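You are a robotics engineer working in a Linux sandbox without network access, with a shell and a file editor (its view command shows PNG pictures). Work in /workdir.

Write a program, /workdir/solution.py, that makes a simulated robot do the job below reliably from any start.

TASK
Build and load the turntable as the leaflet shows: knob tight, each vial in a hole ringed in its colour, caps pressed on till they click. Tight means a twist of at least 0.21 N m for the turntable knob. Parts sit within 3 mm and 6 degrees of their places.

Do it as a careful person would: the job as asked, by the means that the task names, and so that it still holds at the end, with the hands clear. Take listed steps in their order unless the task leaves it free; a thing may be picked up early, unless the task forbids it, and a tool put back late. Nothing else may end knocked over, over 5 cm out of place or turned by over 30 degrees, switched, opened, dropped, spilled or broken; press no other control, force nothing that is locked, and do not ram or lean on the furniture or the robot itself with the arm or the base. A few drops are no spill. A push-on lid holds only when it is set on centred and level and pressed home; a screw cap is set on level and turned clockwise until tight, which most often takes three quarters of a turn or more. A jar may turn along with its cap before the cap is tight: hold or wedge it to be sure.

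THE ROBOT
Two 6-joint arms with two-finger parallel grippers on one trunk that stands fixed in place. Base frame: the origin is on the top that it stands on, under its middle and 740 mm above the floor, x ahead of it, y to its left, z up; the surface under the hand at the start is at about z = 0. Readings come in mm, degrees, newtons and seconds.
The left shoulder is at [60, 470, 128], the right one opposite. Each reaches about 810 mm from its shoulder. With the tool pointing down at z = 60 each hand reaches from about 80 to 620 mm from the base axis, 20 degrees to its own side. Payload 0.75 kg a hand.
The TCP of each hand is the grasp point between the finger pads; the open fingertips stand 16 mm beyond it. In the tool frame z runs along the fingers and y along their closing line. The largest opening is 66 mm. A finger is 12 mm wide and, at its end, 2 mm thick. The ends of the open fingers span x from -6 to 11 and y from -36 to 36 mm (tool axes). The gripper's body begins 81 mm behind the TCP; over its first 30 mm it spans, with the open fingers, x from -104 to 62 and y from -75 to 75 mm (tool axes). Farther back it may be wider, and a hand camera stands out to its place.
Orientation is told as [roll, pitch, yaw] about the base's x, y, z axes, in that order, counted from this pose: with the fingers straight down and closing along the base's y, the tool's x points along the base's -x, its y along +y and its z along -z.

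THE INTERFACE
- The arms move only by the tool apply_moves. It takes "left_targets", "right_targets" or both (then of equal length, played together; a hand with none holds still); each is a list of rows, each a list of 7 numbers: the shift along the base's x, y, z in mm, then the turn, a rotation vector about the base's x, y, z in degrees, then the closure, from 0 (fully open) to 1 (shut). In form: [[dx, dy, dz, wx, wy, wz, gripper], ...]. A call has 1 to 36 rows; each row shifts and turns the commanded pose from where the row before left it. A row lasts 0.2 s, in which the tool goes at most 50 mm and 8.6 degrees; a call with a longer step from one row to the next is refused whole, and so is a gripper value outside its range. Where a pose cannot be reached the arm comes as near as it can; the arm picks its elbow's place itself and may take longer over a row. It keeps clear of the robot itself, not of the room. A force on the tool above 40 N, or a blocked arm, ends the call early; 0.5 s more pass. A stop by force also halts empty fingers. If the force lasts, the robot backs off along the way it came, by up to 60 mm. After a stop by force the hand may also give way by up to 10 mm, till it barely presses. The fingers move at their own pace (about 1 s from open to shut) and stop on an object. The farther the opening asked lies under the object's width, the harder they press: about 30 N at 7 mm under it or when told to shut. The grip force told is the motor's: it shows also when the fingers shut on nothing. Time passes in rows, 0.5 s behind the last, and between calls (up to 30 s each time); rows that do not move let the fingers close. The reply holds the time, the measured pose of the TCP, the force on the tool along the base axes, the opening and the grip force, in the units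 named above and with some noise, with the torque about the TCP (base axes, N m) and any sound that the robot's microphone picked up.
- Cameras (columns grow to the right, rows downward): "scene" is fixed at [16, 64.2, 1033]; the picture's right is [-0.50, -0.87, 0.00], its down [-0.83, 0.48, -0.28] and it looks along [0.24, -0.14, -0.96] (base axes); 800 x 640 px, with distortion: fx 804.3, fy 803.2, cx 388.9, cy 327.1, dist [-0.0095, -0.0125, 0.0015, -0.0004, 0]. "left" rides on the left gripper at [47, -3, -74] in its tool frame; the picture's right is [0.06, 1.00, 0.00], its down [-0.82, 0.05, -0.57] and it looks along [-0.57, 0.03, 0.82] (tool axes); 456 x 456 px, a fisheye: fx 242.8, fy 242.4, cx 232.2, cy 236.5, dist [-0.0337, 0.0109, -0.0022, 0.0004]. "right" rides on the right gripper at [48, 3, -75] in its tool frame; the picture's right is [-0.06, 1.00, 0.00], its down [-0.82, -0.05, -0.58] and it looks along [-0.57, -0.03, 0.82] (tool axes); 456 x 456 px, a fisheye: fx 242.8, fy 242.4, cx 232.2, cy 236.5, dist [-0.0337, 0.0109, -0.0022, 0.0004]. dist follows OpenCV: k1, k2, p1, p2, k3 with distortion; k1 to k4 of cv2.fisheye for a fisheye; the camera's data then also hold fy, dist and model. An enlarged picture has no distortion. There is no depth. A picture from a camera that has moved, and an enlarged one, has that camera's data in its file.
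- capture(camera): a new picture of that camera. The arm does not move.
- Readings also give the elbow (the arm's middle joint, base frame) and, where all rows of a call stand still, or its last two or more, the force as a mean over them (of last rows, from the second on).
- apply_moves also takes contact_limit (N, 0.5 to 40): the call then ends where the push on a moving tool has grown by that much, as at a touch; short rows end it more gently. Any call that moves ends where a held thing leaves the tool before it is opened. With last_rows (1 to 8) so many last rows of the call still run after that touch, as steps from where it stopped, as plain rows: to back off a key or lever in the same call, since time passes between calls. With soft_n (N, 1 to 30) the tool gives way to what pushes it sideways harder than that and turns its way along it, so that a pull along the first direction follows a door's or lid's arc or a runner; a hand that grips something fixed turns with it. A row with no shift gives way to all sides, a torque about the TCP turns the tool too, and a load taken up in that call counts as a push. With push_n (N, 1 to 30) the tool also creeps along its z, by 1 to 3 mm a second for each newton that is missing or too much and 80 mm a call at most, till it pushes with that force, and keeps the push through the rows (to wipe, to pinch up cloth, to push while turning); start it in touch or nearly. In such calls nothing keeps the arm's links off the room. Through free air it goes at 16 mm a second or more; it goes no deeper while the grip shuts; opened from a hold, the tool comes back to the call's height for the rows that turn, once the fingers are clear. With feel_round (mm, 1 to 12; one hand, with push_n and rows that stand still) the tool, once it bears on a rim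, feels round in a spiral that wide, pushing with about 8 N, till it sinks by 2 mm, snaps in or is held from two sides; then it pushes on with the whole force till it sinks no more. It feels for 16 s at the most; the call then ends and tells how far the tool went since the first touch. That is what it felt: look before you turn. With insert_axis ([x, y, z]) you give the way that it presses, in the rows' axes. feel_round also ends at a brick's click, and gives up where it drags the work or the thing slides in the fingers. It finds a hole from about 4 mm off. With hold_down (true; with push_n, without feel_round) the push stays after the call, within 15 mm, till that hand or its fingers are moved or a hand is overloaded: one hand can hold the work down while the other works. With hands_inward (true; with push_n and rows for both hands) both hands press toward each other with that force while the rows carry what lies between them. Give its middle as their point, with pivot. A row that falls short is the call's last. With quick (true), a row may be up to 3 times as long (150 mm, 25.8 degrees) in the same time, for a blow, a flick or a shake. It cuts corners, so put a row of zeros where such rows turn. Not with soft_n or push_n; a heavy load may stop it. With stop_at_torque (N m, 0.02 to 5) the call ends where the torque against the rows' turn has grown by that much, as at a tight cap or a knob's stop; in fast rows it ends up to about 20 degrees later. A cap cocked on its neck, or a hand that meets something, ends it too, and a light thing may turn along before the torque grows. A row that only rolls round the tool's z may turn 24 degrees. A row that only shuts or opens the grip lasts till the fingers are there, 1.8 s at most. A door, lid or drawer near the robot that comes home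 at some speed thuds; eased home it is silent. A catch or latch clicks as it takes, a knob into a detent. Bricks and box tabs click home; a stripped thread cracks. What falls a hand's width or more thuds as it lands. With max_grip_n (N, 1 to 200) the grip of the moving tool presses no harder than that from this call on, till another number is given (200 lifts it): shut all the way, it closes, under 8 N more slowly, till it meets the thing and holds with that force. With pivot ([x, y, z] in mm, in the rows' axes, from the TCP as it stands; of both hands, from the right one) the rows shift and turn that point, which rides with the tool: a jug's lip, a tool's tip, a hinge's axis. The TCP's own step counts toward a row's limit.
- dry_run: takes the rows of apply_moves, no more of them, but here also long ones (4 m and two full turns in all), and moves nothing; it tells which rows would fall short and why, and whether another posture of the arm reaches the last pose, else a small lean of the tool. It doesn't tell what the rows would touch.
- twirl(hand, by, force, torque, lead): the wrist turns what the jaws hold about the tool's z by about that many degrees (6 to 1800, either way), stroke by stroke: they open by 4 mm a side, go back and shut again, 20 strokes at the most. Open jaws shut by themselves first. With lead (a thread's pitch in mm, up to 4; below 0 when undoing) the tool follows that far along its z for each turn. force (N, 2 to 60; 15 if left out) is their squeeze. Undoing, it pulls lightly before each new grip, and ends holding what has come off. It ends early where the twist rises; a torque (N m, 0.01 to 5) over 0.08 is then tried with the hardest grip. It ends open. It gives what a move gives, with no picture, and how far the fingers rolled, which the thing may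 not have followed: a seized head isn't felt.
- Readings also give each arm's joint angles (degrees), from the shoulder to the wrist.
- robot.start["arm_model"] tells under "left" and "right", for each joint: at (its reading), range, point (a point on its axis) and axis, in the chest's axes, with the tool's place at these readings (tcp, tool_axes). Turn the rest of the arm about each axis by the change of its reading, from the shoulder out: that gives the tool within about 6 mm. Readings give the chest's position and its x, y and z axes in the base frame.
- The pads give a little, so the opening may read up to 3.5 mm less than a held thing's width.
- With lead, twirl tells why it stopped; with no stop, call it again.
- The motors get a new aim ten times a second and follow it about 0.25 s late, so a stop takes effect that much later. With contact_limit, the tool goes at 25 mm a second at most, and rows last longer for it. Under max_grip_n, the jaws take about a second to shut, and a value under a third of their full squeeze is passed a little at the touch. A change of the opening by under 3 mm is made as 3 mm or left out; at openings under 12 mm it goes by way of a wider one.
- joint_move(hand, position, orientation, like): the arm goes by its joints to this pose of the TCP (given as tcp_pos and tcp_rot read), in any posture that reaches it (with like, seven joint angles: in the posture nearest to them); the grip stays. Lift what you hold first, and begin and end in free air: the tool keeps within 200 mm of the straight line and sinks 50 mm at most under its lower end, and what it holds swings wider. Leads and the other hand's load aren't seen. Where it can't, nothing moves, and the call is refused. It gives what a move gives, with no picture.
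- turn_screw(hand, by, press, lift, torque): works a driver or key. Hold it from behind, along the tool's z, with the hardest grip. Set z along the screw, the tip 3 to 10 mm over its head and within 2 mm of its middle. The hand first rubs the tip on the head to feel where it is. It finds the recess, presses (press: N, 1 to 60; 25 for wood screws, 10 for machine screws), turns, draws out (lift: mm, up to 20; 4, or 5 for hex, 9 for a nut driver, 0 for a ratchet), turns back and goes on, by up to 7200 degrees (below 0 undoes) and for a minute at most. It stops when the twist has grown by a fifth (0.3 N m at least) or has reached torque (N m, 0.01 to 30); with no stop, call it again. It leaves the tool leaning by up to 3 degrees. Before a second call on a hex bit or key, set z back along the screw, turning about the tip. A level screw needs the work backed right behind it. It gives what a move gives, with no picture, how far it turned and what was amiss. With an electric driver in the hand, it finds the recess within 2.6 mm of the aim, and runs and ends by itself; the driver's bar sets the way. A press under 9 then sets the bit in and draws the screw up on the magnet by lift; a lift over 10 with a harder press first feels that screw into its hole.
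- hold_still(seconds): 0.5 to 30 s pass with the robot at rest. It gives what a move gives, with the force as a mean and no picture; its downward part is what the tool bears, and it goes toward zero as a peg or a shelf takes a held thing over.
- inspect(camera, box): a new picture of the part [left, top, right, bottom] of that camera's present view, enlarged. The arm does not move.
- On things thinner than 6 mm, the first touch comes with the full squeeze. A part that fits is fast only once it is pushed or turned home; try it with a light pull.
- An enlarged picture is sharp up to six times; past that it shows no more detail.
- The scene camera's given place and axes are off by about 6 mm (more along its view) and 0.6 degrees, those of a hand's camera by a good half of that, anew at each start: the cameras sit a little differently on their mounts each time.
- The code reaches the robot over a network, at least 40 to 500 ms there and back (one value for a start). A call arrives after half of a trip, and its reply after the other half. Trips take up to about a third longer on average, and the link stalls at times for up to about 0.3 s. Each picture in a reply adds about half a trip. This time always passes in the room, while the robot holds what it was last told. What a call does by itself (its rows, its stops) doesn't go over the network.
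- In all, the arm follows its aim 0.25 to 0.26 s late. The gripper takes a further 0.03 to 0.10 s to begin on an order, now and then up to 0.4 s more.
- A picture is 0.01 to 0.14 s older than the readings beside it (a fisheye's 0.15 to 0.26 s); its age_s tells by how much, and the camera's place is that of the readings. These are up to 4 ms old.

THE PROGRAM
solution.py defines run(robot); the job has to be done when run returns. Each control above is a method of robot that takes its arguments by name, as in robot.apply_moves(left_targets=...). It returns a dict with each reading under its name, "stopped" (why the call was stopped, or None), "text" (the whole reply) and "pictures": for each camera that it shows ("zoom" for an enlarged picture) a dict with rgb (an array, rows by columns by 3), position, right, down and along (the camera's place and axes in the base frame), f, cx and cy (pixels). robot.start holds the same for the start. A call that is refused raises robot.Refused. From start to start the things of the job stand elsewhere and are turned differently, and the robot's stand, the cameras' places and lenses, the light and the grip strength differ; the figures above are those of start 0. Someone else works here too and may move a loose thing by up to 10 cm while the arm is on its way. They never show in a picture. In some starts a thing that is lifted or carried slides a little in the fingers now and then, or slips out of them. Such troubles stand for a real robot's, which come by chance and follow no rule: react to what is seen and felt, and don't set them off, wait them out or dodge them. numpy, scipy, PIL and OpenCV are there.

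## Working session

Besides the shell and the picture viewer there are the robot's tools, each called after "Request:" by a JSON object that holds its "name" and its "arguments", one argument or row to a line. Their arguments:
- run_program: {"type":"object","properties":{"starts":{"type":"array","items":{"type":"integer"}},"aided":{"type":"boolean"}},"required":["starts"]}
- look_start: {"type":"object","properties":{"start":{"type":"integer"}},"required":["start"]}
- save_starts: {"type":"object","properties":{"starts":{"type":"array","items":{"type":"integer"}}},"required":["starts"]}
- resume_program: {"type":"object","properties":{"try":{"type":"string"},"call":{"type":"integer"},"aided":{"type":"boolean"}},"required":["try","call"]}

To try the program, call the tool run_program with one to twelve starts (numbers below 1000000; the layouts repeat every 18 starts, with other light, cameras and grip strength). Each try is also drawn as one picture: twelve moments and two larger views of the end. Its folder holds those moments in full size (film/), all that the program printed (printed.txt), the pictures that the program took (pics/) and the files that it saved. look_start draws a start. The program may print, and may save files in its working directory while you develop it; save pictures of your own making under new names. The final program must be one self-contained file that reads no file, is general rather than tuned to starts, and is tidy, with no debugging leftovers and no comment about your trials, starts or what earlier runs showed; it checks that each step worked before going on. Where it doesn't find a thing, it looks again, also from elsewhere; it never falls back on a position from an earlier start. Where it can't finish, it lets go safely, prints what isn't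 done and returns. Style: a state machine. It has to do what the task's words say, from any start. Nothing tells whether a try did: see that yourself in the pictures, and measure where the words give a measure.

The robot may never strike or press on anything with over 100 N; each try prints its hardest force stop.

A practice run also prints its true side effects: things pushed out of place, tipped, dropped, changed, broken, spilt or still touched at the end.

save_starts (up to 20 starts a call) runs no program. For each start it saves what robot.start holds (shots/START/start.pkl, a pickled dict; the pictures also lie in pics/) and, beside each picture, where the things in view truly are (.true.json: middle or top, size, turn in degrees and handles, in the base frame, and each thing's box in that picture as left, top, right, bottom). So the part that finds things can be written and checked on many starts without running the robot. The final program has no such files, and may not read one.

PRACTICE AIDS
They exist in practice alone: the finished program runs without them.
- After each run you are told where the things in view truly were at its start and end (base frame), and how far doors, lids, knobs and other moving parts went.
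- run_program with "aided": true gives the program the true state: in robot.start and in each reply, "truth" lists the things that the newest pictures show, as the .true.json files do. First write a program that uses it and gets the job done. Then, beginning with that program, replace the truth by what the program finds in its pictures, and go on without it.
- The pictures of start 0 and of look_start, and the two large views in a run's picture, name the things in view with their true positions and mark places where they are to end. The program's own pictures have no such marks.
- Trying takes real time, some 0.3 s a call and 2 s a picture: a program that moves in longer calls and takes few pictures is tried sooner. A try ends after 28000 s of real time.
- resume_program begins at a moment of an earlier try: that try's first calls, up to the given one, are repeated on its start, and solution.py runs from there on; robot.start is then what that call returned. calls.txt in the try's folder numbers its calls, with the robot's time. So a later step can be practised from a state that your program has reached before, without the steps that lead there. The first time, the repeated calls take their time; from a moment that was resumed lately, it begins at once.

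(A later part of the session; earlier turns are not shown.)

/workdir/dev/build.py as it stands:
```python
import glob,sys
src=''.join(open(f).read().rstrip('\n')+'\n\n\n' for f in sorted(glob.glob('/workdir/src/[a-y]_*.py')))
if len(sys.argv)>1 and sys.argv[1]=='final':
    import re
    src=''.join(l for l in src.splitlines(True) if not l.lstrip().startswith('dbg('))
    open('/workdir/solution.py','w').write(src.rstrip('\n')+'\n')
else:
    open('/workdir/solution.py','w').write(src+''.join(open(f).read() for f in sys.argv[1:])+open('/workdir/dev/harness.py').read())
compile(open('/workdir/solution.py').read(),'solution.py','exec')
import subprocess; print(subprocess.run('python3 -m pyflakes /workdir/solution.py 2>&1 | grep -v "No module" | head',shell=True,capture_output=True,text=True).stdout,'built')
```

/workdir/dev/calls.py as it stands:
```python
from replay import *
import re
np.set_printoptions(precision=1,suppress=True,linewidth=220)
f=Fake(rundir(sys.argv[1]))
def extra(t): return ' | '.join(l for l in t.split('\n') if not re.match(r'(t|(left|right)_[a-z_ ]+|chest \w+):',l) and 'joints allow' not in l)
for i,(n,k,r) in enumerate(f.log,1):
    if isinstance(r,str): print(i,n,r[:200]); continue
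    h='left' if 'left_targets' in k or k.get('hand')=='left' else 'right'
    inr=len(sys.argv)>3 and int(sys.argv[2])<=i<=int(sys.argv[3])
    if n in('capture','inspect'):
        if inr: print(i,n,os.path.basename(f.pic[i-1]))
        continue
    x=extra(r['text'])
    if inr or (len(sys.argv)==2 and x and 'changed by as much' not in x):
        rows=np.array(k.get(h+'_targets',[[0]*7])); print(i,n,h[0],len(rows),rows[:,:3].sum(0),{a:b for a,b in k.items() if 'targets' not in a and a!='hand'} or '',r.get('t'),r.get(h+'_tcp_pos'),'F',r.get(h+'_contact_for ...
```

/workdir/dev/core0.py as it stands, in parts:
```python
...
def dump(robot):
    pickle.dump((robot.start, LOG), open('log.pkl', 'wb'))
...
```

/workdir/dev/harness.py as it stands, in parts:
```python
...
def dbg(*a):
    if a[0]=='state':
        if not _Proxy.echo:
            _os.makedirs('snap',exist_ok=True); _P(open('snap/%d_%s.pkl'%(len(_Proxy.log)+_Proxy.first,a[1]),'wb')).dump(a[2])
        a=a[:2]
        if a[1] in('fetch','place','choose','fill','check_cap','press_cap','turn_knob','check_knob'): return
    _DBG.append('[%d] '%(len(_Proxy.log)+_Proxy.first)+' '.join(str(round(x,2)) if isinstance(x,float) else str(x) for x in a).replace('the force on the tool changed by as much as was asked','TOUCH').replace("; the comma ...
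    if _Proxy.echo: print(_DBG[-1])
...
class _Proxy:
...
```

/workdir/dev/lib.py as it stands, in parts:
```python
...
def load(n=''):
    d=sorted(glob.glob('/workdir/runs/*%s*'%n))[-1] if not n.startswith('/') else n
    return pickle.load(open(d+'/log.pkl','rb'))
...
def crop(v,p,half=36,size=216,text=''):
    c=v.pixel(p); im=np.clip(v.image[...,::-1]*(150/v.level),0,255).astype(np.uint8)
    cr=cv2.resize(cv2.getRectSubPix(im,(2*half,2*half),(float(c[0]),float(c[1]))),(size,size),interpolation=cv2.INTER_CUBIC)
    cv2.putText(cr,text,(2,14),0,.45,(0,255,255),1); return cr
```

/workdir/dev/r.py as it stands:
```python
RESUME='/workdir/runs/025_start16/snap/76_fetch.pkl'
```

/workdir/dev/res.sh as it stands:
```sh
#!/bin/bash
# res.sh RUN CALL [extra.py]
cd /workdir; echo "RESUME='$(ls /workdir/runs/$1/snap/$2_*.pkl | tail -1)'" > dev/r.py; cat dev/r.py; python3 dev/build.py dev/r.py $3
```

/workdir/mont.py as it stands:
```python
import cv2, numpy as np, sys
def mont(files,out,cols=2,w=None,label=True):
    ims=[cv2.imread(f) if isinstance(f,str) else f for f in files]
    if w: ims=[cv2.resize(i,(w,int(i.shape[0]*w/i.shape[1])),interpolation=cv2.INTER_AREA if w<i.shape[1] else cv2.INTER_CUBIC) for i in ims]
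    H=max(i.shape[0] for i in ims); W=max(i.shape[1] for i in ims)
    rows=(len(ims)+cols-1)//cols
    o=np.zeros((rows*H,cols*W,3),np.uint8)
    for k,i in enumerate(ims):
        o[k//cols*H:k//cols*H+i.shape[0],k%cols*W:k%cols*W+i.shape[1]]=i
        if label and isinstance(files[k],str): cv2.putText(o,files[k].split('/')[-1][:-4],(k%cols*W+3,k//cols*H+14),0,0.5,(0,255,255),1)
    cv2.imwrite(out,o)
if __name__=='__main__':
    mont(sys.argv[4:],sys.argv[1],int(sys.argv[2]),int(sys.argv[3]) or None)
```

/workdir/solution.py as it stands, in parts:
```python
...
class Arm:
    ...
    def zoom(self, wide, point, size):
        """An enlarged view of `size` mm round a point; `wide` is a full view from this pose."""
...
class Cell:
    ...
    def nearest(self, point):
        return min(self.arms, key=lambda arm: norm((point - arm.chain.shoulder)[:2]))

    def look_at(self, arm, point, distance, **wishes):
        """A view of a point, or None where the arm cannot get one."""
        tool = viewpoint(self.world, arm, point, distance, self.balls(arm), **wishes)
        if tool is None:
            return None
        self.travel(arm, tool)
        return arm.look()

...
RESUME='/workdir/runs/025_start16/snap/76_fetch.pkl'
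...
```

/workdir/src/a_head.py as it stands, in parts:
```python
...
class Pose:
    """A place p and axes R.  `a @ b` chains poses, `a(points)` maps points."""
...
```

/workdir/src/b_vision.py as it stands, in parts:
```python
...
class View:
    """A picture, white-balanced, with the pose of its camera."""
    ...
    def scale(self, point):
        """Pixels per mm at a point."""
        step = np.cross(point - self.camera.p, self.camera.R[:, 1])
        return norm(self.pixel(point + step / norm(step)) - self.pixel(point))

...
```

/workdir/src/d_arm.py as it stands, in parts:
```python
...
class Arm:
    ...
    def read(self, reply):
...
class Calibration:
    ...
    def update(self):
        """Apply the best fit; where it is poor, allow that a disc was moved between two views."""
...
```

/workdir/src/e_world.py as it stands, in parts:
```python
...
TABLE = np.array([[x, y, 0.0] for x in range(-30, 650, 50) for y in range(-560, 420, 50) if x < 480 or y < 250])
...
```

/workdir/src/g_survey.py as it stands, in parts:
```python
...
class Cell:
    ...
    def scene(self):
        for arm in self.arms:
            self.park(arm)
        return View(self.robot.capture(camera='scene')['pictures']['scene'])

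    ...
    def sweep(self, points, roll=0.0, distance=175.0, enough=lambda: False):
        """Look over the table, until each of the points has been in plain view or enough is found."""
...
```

View /workdir/v/a.png

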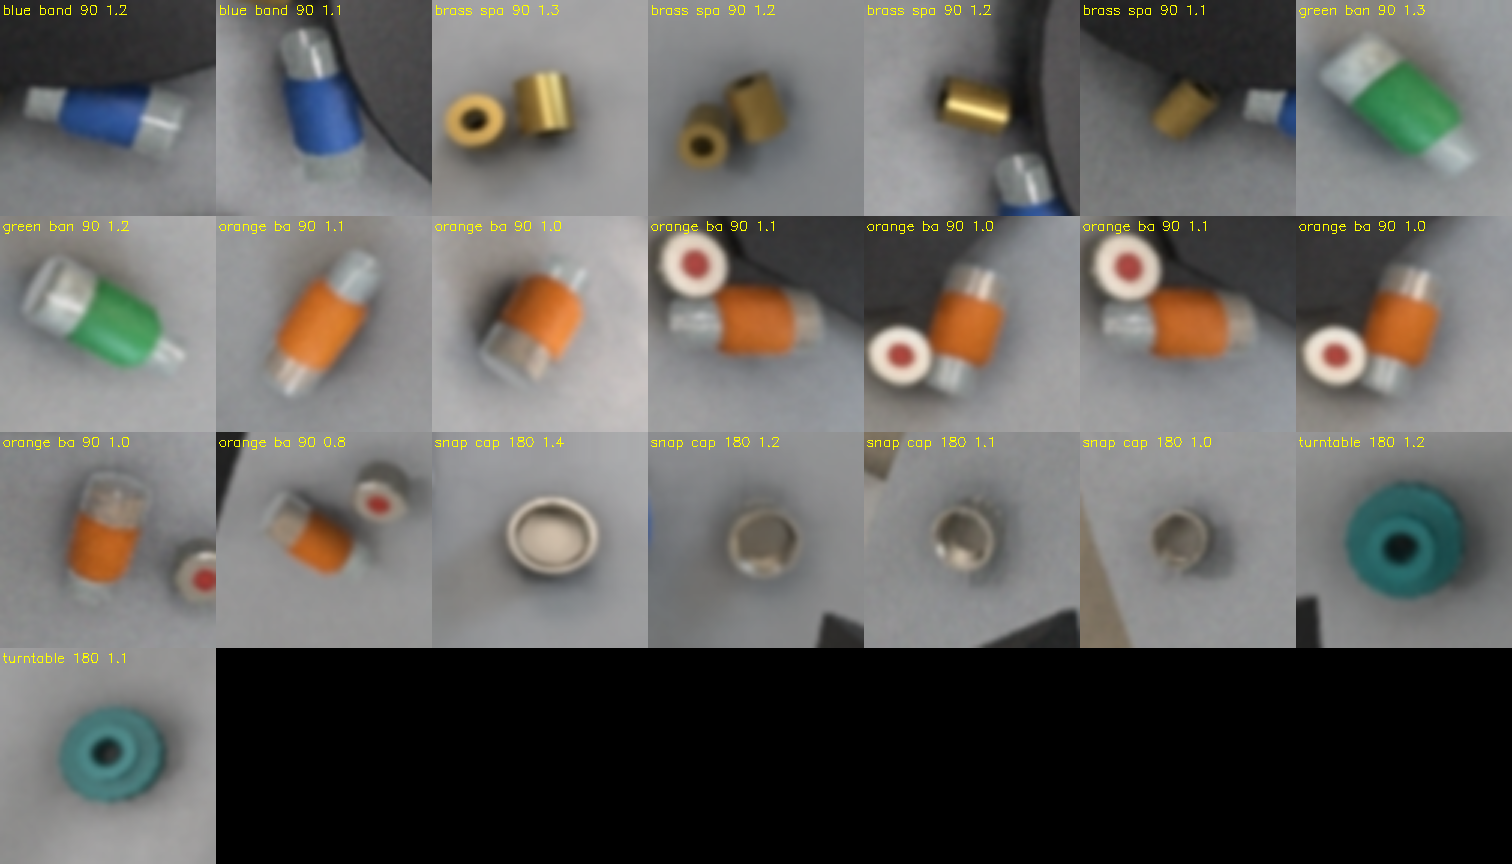

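```bash
cd /workdir; python3 - <<'E'
import glob,re,numpy as np
for f in sorted(glob.glob('runs/02[125]*/dbg.txt')):
    L=open(f).read().split('\n'); cur=''; n=0
    for l in L:
        if '==' in l: cur=l[:30]; first=True
        if ' hold ' in l:
            v=[float(x) for x in re.findall(r'-?\d+\.\d+',l)]
            if first and (max(map(abs,v[:3]))>1.7 or max(map(abs,v[3:6]))>3 or v[6]<.7): print(f[5:17],cur,l)
            first=False
        if 'left the tool' in l or 'slipped' in l: print(f[5:17],cur,l[:120])
E
```

```text
021_start1/d [176] == knob right 0.0 0.0 [2 [194] hold [-1.1  0.9  0.7] [-0.0  1.2 -0.0] 0.65 71
021_start1/d [296] == vial in hole 1 left 0 [310] hold [0.2 0.5 2.1] [ 0.2 -1.9  0.0] 0.82 40
021_start1/d [322] == vial in hole 2 right  [336] hold [-0.6  0.7  2.0] [-0.5 -1.7 -0.0] 0.78 40
021_start1/d [342] == vial in hole 3 right  [356] hold [-0.2  0.9  2.1] [ 0.1 -2.2  0.0] 0.77 43
021_start1/d [384] == vial in hole 5 right  [397] hold [-0.4  0.6  1.9] [-0.4 -2.2 -0.0] 0.77 43
021_start1/d [497] == cap in hole 4 right 1 [510] hold [-2.2  0.9  2.5] [-0.4 -1.0 -0.0] 1.0 40
021_start1/d [541] == cap in hole 6 right 1 [562] TROUBLE the cap slipped out of the fingers  
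021_start12/ [179] == knob left 0.0 0.0 [19 [192] hold [-0.6  0.2  0.3] [-0.3  0.5  0.0] 0.61 72
021_start5/d [296] == knob right 0.0 0.0 [1 [311] hold [-1.1  0.0  1.5] [-0.1  1.1 -0.0] 0.67 72
021_start5/d [330] == knob right 0.0 0.12 [ [345] hold [-0.7 -0.1  0.6] [ 0.2  1.4 -0.0] 0.69 70
021_start5/d [458] == vial in hole 2 right  [471] hold [-0.4  0.1  2.5] [ 0.1 -1.7 -0.0] 0.91 35
021_start7/d [171] == relay knob left 0.01  [182] hold [-1.1  0.4  0.7] [-0.1  0.3 -0.0] 0.65 71
021_start7/d [308] == vial in hole 1 right  [324] hold [-0.7 -0.0  2.6] [-0.2 -1.4 -0.0] 0.77 39
021_start7/d [333] == vial in hole 2 right  [346] hold [0.5 0.1 2.3] [-0.1 -1.8 -0.0] 0.87 38
021_start7/d [398] == vial in hole 5 right  [412] hold [-0.8 -0.1  1.7] [-0.6 -0.9  0.0] 0.68 40
021_start7/d [420] == vial in hole 6 right  [433] hold [-0.8  0.0  3.2] [-0.2 -1.4  0.0] 0.76 37
021_start7/d [443] == cap in hole 1 right 0 [457] hold [-1.6  0.1  3.0] [-0.3 -1.2 -0.0] 1.0 40
021_start7/d [469] == cap in hole 2 right 0 [483] hold [-1.7  0.1  3.8] [-0.2 -0.9 -0.0] 0.88 40
021_start7/d [495] == cap in hole 3 right 0 [504] TROUBLE the cap slipped out of the fingers stopped in row 5: the held thing left the tool 
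021_start7/d [553] == cap in hole 4 right 1 [568] hold [-2.0  0.2  3.7] [-0.1 -0.7  0.0] 0.95 40
021_start7/d [593] == cap in hole 5 right 0 [606] hold [-1.9  0.2  4.3] [-0.0 -0.2  0.0] 0.95 40
022_start14/ [288] == vial in hole 1 right  [302] hold [-1.1  0.7  0.2] [-0.2 -0.5  0.0] 0.68 40
022_start14/ [339] == vial in hole 3 right  [352] hold [-2.1  0.6 -1.1] [ 0.6  3.0 -0.0] 0.59 39
025_start11/ [74] == spacer 1 right 0.0 0.4 [90] TROUBLE the spacer slipped out of the fingers stopped in row 6: the held thing left the tool 
025_start11/ [154] == spacer 3 left 10.0 1. [164] TROUBLE the left arm was stopped on its way stopped in row 8: the held thing left the tool thud
025_start15/ [137] == hole plate right 10.0 [150] hold [-0.1 -0.2 -0.0] [-0.2  0.1 -3.2] 0.9 172
```

```bash
cd /workdir; git init -q . 2>/dev/null; printf 'runs\nshots\nv\npics\nstart0\n*.pkl\n__pycache__\n' > .gitignore; git add -A >/dev/null; git -c user.name=a -c user.email=a@b commit -qm "first full successes" ; python3 dev/build.py final; cp solution.py dev/final_v1.py; cat > dev/e22.py <<'E'
def resumed(job,name):
    w=job.world; r=job.robot
    T={}
    for n,k,x in _pk.load(open(_os.path.dirname(RESUME)+'/../calls.pkl','rb'))[1][-60:]:
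        for t in x.get('truth') or []: T[t['name'],tuple(t['centre'])]=t
    T=list(T.values()); job.arms[0].read(r.hold_still(seconds=.5)); job.arms[1].read(r.hold_still(seconds=.5)); job.parked=set()
    out=[]
    pick=[t for t in T if t['tilt']>5]+[[t for t in T if t['tilt']<5 and n in t['name']][0] for n in ('cap','spacer','vial')]+[t for t in T if t['tilt']<5 and 'knob' in t['name']]
    pick.sort(key=lambda t:job.nearest(np.array(t['centre'])).side)
    for t in pick:
        p=np.array(t['centre'])+[3,0,0]; arm=job.nearest(p)
        for d,roll,lean,aside in ((170,0,0,(38,0)),(150,1.2,0,(90,50)),(90,-1,.5,(20,0))):
            v=job.look_at(arm,p,d,roll=roll,lean=lean,aside=aside)
            if v is None: continue
            z=arm.zoom(v,p,75); e=[]
            for x in (v,z):
                dd=dict(x.__dict__); dd['camera']=(x.camera.p,x.camera.R); del dd['told']; dd['image']=x.image.astype(np.float16); e.append(dd)
            out.append((t,p,*e))
    _pk.dump(out,open('zooms.pkl','wb'))
E
ls runs/026_start8/snap runs/027_start16/snap; dev/res.sh 026_start8 $(ls runs/026_start8/snap | grep survey | cut -d_ -f1) dev/e22.py; tail -2 runs/026_start8/calls.txt | cut -c1-100;  tail -2 runs/027_start16/calls.txt | cut -c1-100
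```

```text
 built
runs/026_start8/snap:
255_survey.pkl

runs/027_start16/snap:
245_survey.pkl
RESUME='/workdir/runs/026_start8/snap/255_survey.pkl'
 built
334 649.5 s apply_moves
335 649.7 s capture
335 750.9 s apply_moves
336 751.3 s capturebash: git: command not found
bash: git: command not found
```

```bash
cd /workdir; rm -f .gitignore; mkdir -p bak; cp -r src bak/src_v1
```

```text
(no output)
```

Request:
{"name": "resume_program", "arguments": {
  "try": "026_start8",
  "call": 335
}}

```text
start 8: the program ran to its end; ended at 732 s after 47 calls; force stops 0; side effects: none; picture: runs/028_start8/film.png
truly, at the start (base frame, mm): turntable base middle [350.0, -49.0, 35.0], turned -91.0 degrees; brass spacer middle [301.0, -243.0, 8.0], turned -44.0 degrees; brass spacer middle [388.0, 60.0, 8.0], turned -51.0 degrees; brass spacer middle [411.0, 104.0, 8.0], turned -122.0 degrees; hole plate middle [289.0, 264.0, 9.0], turned -14.0 degrees; blue banded vial middle [487.0, -61.0, 23.0], turned -156.0 degrees; orange banded vial middle [62.0, -310.0, 23.0], turned -57.0 degrees; green banded vial middle [482.0, -203.0, 23.0], turned -92.0 degrees; orange banded vial middle [48.0, -243.0, 23.0], turned 77.0 degrees; green banded vial middle [207.0, -272.0, 23.0], turned -82.0 degrees; blue banded vial middle [215.0, 76.0, 23.0], turned -56.0 degrees; turntable knob middle [130.0, 91.0, 8.0], turned 80.0 degrees; snap cap middle [285.0, -178.0, 6.0], turned -51.0 degrees; snap cap middle [303.0, -423.0, 6.0], turned -87.0 degrees; snap cap middle [112.0, -86.0, 6.0], turned 58.0 degrees; snap cap middle [463.0, 83.0, 6.0], turned -137.0 degrees
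truly, at the end (base frame, mm): turntable base middle [350.0, -49.0, 35.0], turned -91.0 degrees; brass spacer middle [275.0, -213.0, 8.0], turned -41.0 degrees; brass spacer middle [377.0, 106.0, 6.0], turned -61.0 degrees; brass spacer middle [388.0, 93.0, 8.0], turned -92.0 degrees; hole plate middle [289.0, 264.0, 9.0], turned -14.0 degrees; blue banded vial middle [471.0, 144.0, 23.0], turned -133.0 degrees; orange banded vial middle [193.0, -321.0, 10.0], turned -113.0 degrees; green banded vial middle [442.0, -355.0, 23.0], turned -78.0 degrees; orange banded vial middle [66.0, -194.0, 10.0], turned -42.0 degrees; green banded vial middle [167.0, -244.0, 23.0], turned -71.0 degrees; blue banded vial middle [196.0, 103.0, 23.0], turned -75.0 degrees; turntable knob middle [105.0, 84.0, 8.0], turned 88.0 degrees; snap cap middle [240.0, -179.0, 6.0], turned -17.0 degrees; snap cap middle [266.0, -398.0, 6.0], turned -93.0 degrees; snap cap middle [123.0, -54.0, 6.0], turned 56.0 degrees; snap cap middle [465.0, 186.0, 6.0], turned 148.0 degrees
Traceback (most recent call last):
  File "solution.py", line 1975, in run
    globals().get('resumed',lambda job,name:job.work(getattr(job,name)))(job,name)
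    ~~~~~~~~~~~~~~~~~~~~~~~~~~~~~~~~~~~~~~~~~~~~~~~~~~~~~~~~~~~~~~~~~~~~^^^^^^^^^^
  File "solution.py", line 1930, in resumed
    v=job.look_at(arm,p,d,roll=roll,lean=lean,aside=aside)
  File "solution.py", line 1238, in look_at
    self.travel(arm, tool)
    ~~~~~~~~~~~^^^^^^^^^^^
  File "solution.py", line 1228, in travel
    raise Trouble(f'the {arm.side} arm was stopped on its way')
<run_path>.Trouble: the right arm was stopped on its way

calls 47 real 37
```

```bash
cd /workdir/dev; python3 calls.py 028_start8 | cut -c1-420; python3 - <<'E'
s=open('e22.py').read()
s=s.replace("""    for n,k,x in _pk.load(open(_os.path.dirname(RESUME)+'/../calls.pkl','rb'))[1][-60:]:
        for t in x.get('truth') or []: T[t['name'],tuple(t['centre'])]=t
    T=list(T.values()); job.arms[0].read(r.hold_still(seconds=.5)); job.arms[1].read(r.hold_still(seconds=.5)); job.parked=set()
""","""    x=r.hold_still(seconds=.5)
    for a in job.arms: a.read(x)
    job.parked=set(); job.scene(); job.sweep(TABLE,0,220)
    for n,k,x in _Proxy.log:
        for t in x.get('truth') or []: T[t['name'],tuple(t['centre'])]=t
    T=list(T.values())
""").replace("            v=job.look_at(arm,p,d,roll=roll,lean=lean,aside=aside)\n","            try: v=job.look_at(arm,p,d,roll=roll,lean=lean,aside=aside)\n            except Trouble: print(arm.stopped); continue\n")
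open('e22.py','w').write(s)
E
./res.sh 026_start8 255 dev/e22.py
```

```text
47 apply_moves r 27 [-51.  -68.9 -71.1]  731.6 [146.0, -368.8, 96.2] F [0.0, -0.3, 0.3] 46.2 right hand out of reach, approached as far as the arm can: row 20 (row 20: the arm would meet the robot's body; short by 3.0 mm and 7.0 degrees)
RESUME='/workdir/runs/026_start8/snap/255_survey.pkl'
 built
```

Request:
{"name": "resume_program", "arguments": {
  "try": "026_start8",
  "call": 335,
  "aided": true
}}

```text
start 8: the program ran to its end; ended at 854 s after 117 calls; force stops 0; side effects: none; picture: runs/029_start8/film.png
truly, at the start (base frame, mm): turntable base middle [350.0, -49.0, 35.0], turned -91.0 degrees; brass spacer middle [301.0, -243.0, 8.0], turned -44.0 degrees; brass spacer middle [388.0, 60.0, 8.0], turned -51.0 degrees; brass spacer middle [411.0, 104.0, 8.0], turned -122.0 degrees; hole plate middle [289.0, 264.0, 9.0], turned -14.0 degrees; blue banded vial middle [487.0, -61.0, 23.0], turned -156.0 degrees; orange banded vial middle [62.0, -310.0, 23.0], turned -57.0 degrees; green banded vial middle [482.0, -203.0, 23.0], turned -92.0 degrees; orange banded vial middle [48.0, -243.0, 23.0], turned 77.0 degrees; green banded vial middle [207.0, -272.0, 23.0], turned -82.0 degrees; blue banded vial middle [215.0, 76.0, 23.0], turned -56.0 degrees; turntable knob middle [130.0, 91.0, 8.0], turned 80.0 degrees; snap cap middle [285.0, -178.0, 6.0], turned -51.0 degrees; snap cap middle [303.0, -423.0, 6.0], turned -87.0 degrees; snap cap middle [112.0, -86.0, 6.0], turned 58.0 degrees; snap cap middle [463.0, 83.0, 6.0], turned -137.0 degrees
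truly, at the end (base frame, mm): turntable base middle [350.0, -49.0, 35.0], turned -91.0 degrees; brass spacer middle [275.0, -213.0, 8.0], turned -41.0 degrees; brass spacer middle [377.0, 106.0, 6.0], turned -61.0 degrees; brass spacer middle [388.0, 93.0, 8.0], turned -92.0 degrees; hole plate middle [289.0, 264.0, 9.0], turned -14.0 degrees; blue banded vial middle [471.0, 144.0, 23.0], turned -133.0 degrees; orange banded vial middle [193.0, -321.0, 10.0], turned -113.0 degrees; green banded vial middle [442.0, -355.0, 23.0], turned -78.0 degrees; orange banded vial middle [66.0, -194.0, 10.0], turned -42.0 degrees; green banded vial middle [167.0, -244.0, 23.0], turned -71.0 degrees; blue banded vial middle [196.0, 103.0, 23.0], turned -75.0 degrees; turntable knob middle [105.0, 84.0, 8.0], turned 88.0 degrees; snap cap middle [240.0, -179.0, 6.0], turned -17.0 degrees; snap cap middle [266.0, -398.0, 6.0], turned -93.0 degrees; snap cap middle [123.0, -54.0, 6.0], turned 56.0 degrees; snap cap middle [465.0, 186.0, 6.0], turned 148.0 degrees
calls 117 real 95
```

```bash
cd /workdir; dev/res.sh 027_start16 245 dev/e22.py
```

```text
RESUME='/workdir/runs/027_start16/snap/245_survey.pkl'
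 built
```

Request:
{"name": "resume_program", "arguments": {
  "try": "027_start16",
  "call": 336,
  "aided": true
}}

```text
start 16: the program ran to its end; ended at 993 s after 117 calls; force stops 0; side effects: none; picture: runs/030_start16/film.png
truly, at the start (base frame, mm): turntable base middle [305.0, -109.0, 35.0], turned -90.0 degrees; brass spacer middle [414.0, -154.0, 8.0], turned -25.0 degrees; brass spacer middle [79.0, 109.0, 8.0], turned 109.0 degrees; brass spacer middle [453.0, 37.0, 8.0], turned -113.0 degrees; hole plate middle [357.0, 221.0, 9.0], turned -52.0 degrees; blue banded vial middle [479.0, -455.0, 23.0], turned 178.0 degrees; orange banded vial middle [494.0, -242.0, 23.0], turned -138.0 degrees; green banded vial middle [566.0, -344.0, 23.0], turned -73.0 degrees; orange banded vial middle [181.0, -171.0, 23.0], turned 111.0 degrees; green banded vial middle [316.0, -283.0, 23.0], turned 142.0 degrees; blue banded vial middle [499.0, 15.0, 23.0], turned 22.0 degrees; turntable knob middle [177.0, 76.0, 8.0], turned 141.0 degrees; snap cap middle [406.0, -442.0, 6.0], turned 119.0 degrees; snap cap middle [210.0, -292.0, 6.0], turned -145.0 degrees; snap cap middle [486.0, -71.0, 6.0], turned -122.0 degrees; snap cap middle [100.0, -149.0, 6.0], turned 176.0 degrees
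truly, at the end (base frame, mm): turntable base middle [305.0, -109.0, 35.0], turned -90.0 degrees; brass spacer middle [388.0, -63.0, 6.0], turned 95.0 degrees; brass spacer middle [162.0, 151.0, 8.0], turned 149.0 degrees; brass spacer middle [482.0, 89.0, 8.0], turned -112.0 degrees; hole plate middle [357.0, 221.0, 9.0], turned -52.0 degrees; blue banded vial middle [229.0, -212.0, 23.0], turned -138.0 degrees; orange banded vial middle [374.0, 33.0, 10.0], turned 130.0 degrees; green banded vial middle [115.0, -334.0, 23.0], turned -67.0 degrees; orange banded vial middle [197.0, -234.0, 23.0], turned -1.0 degrees; green banded vial middle [164.0, -207.0, 23.0], turned -170.0 degrees; blue banded vial middle [357.0, -35.0, 10.0], turned 35.0 degrees; turntable knob middle [98.0, 156.0, 8.0], turned -48.0 degrees; snap cap middle [361.0, -599.0, 6.0], turned 85.0 degrees; snap cap middle [182.0, -259.0, 6.0], turned -158.0 degrees; snap cap middle [354.0, 64.0, 6.0], turned -104.0 degrees; snap cap middle [128.0, -184.0, 6.0], turned -177.0 degrees
calls 117 real 91
```

```bash
cd /workdir/dev; cat >> lib.py <<'E'
def mkview(dd):
    v=View.__new__(View); v.__dict__.update(dd); v.camera=Pose(*v.camera); v.image=v.image.astype(np.float32); return v
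def zooms():
    for f in sorted(glob.glob('/workdir/runs/*/zooms.pkl')):
        for t,p,v,z in pickle.load(open(f,'rb')): yield t,p,mkview(v),mkview(z)
def kind_of(t): return [k for k in ('blue','green','orange','cap','spacer','knob','plate','base') if k in t['name']][0]
E
cat > t25.py <<'E'
from lib import *
ims=[]
for t,p,v,z in zooms():
    if t['tilt']>5 and kind_of(t) in('cap','knob','blue','spacer') or 'knob' in t['name']:
        ims.append(crop(z,p,half=int(25*z.scale(p)),size=256,text='%s %d %.1f'%(t['name'][:9],t['tilt'],z.scale(p))))
print(len(ims),z.image.shape)
mont(ims,'../v/a.png',6,256)
E
python3 t25.py
```

```text
21 (456, 456, 3)
```

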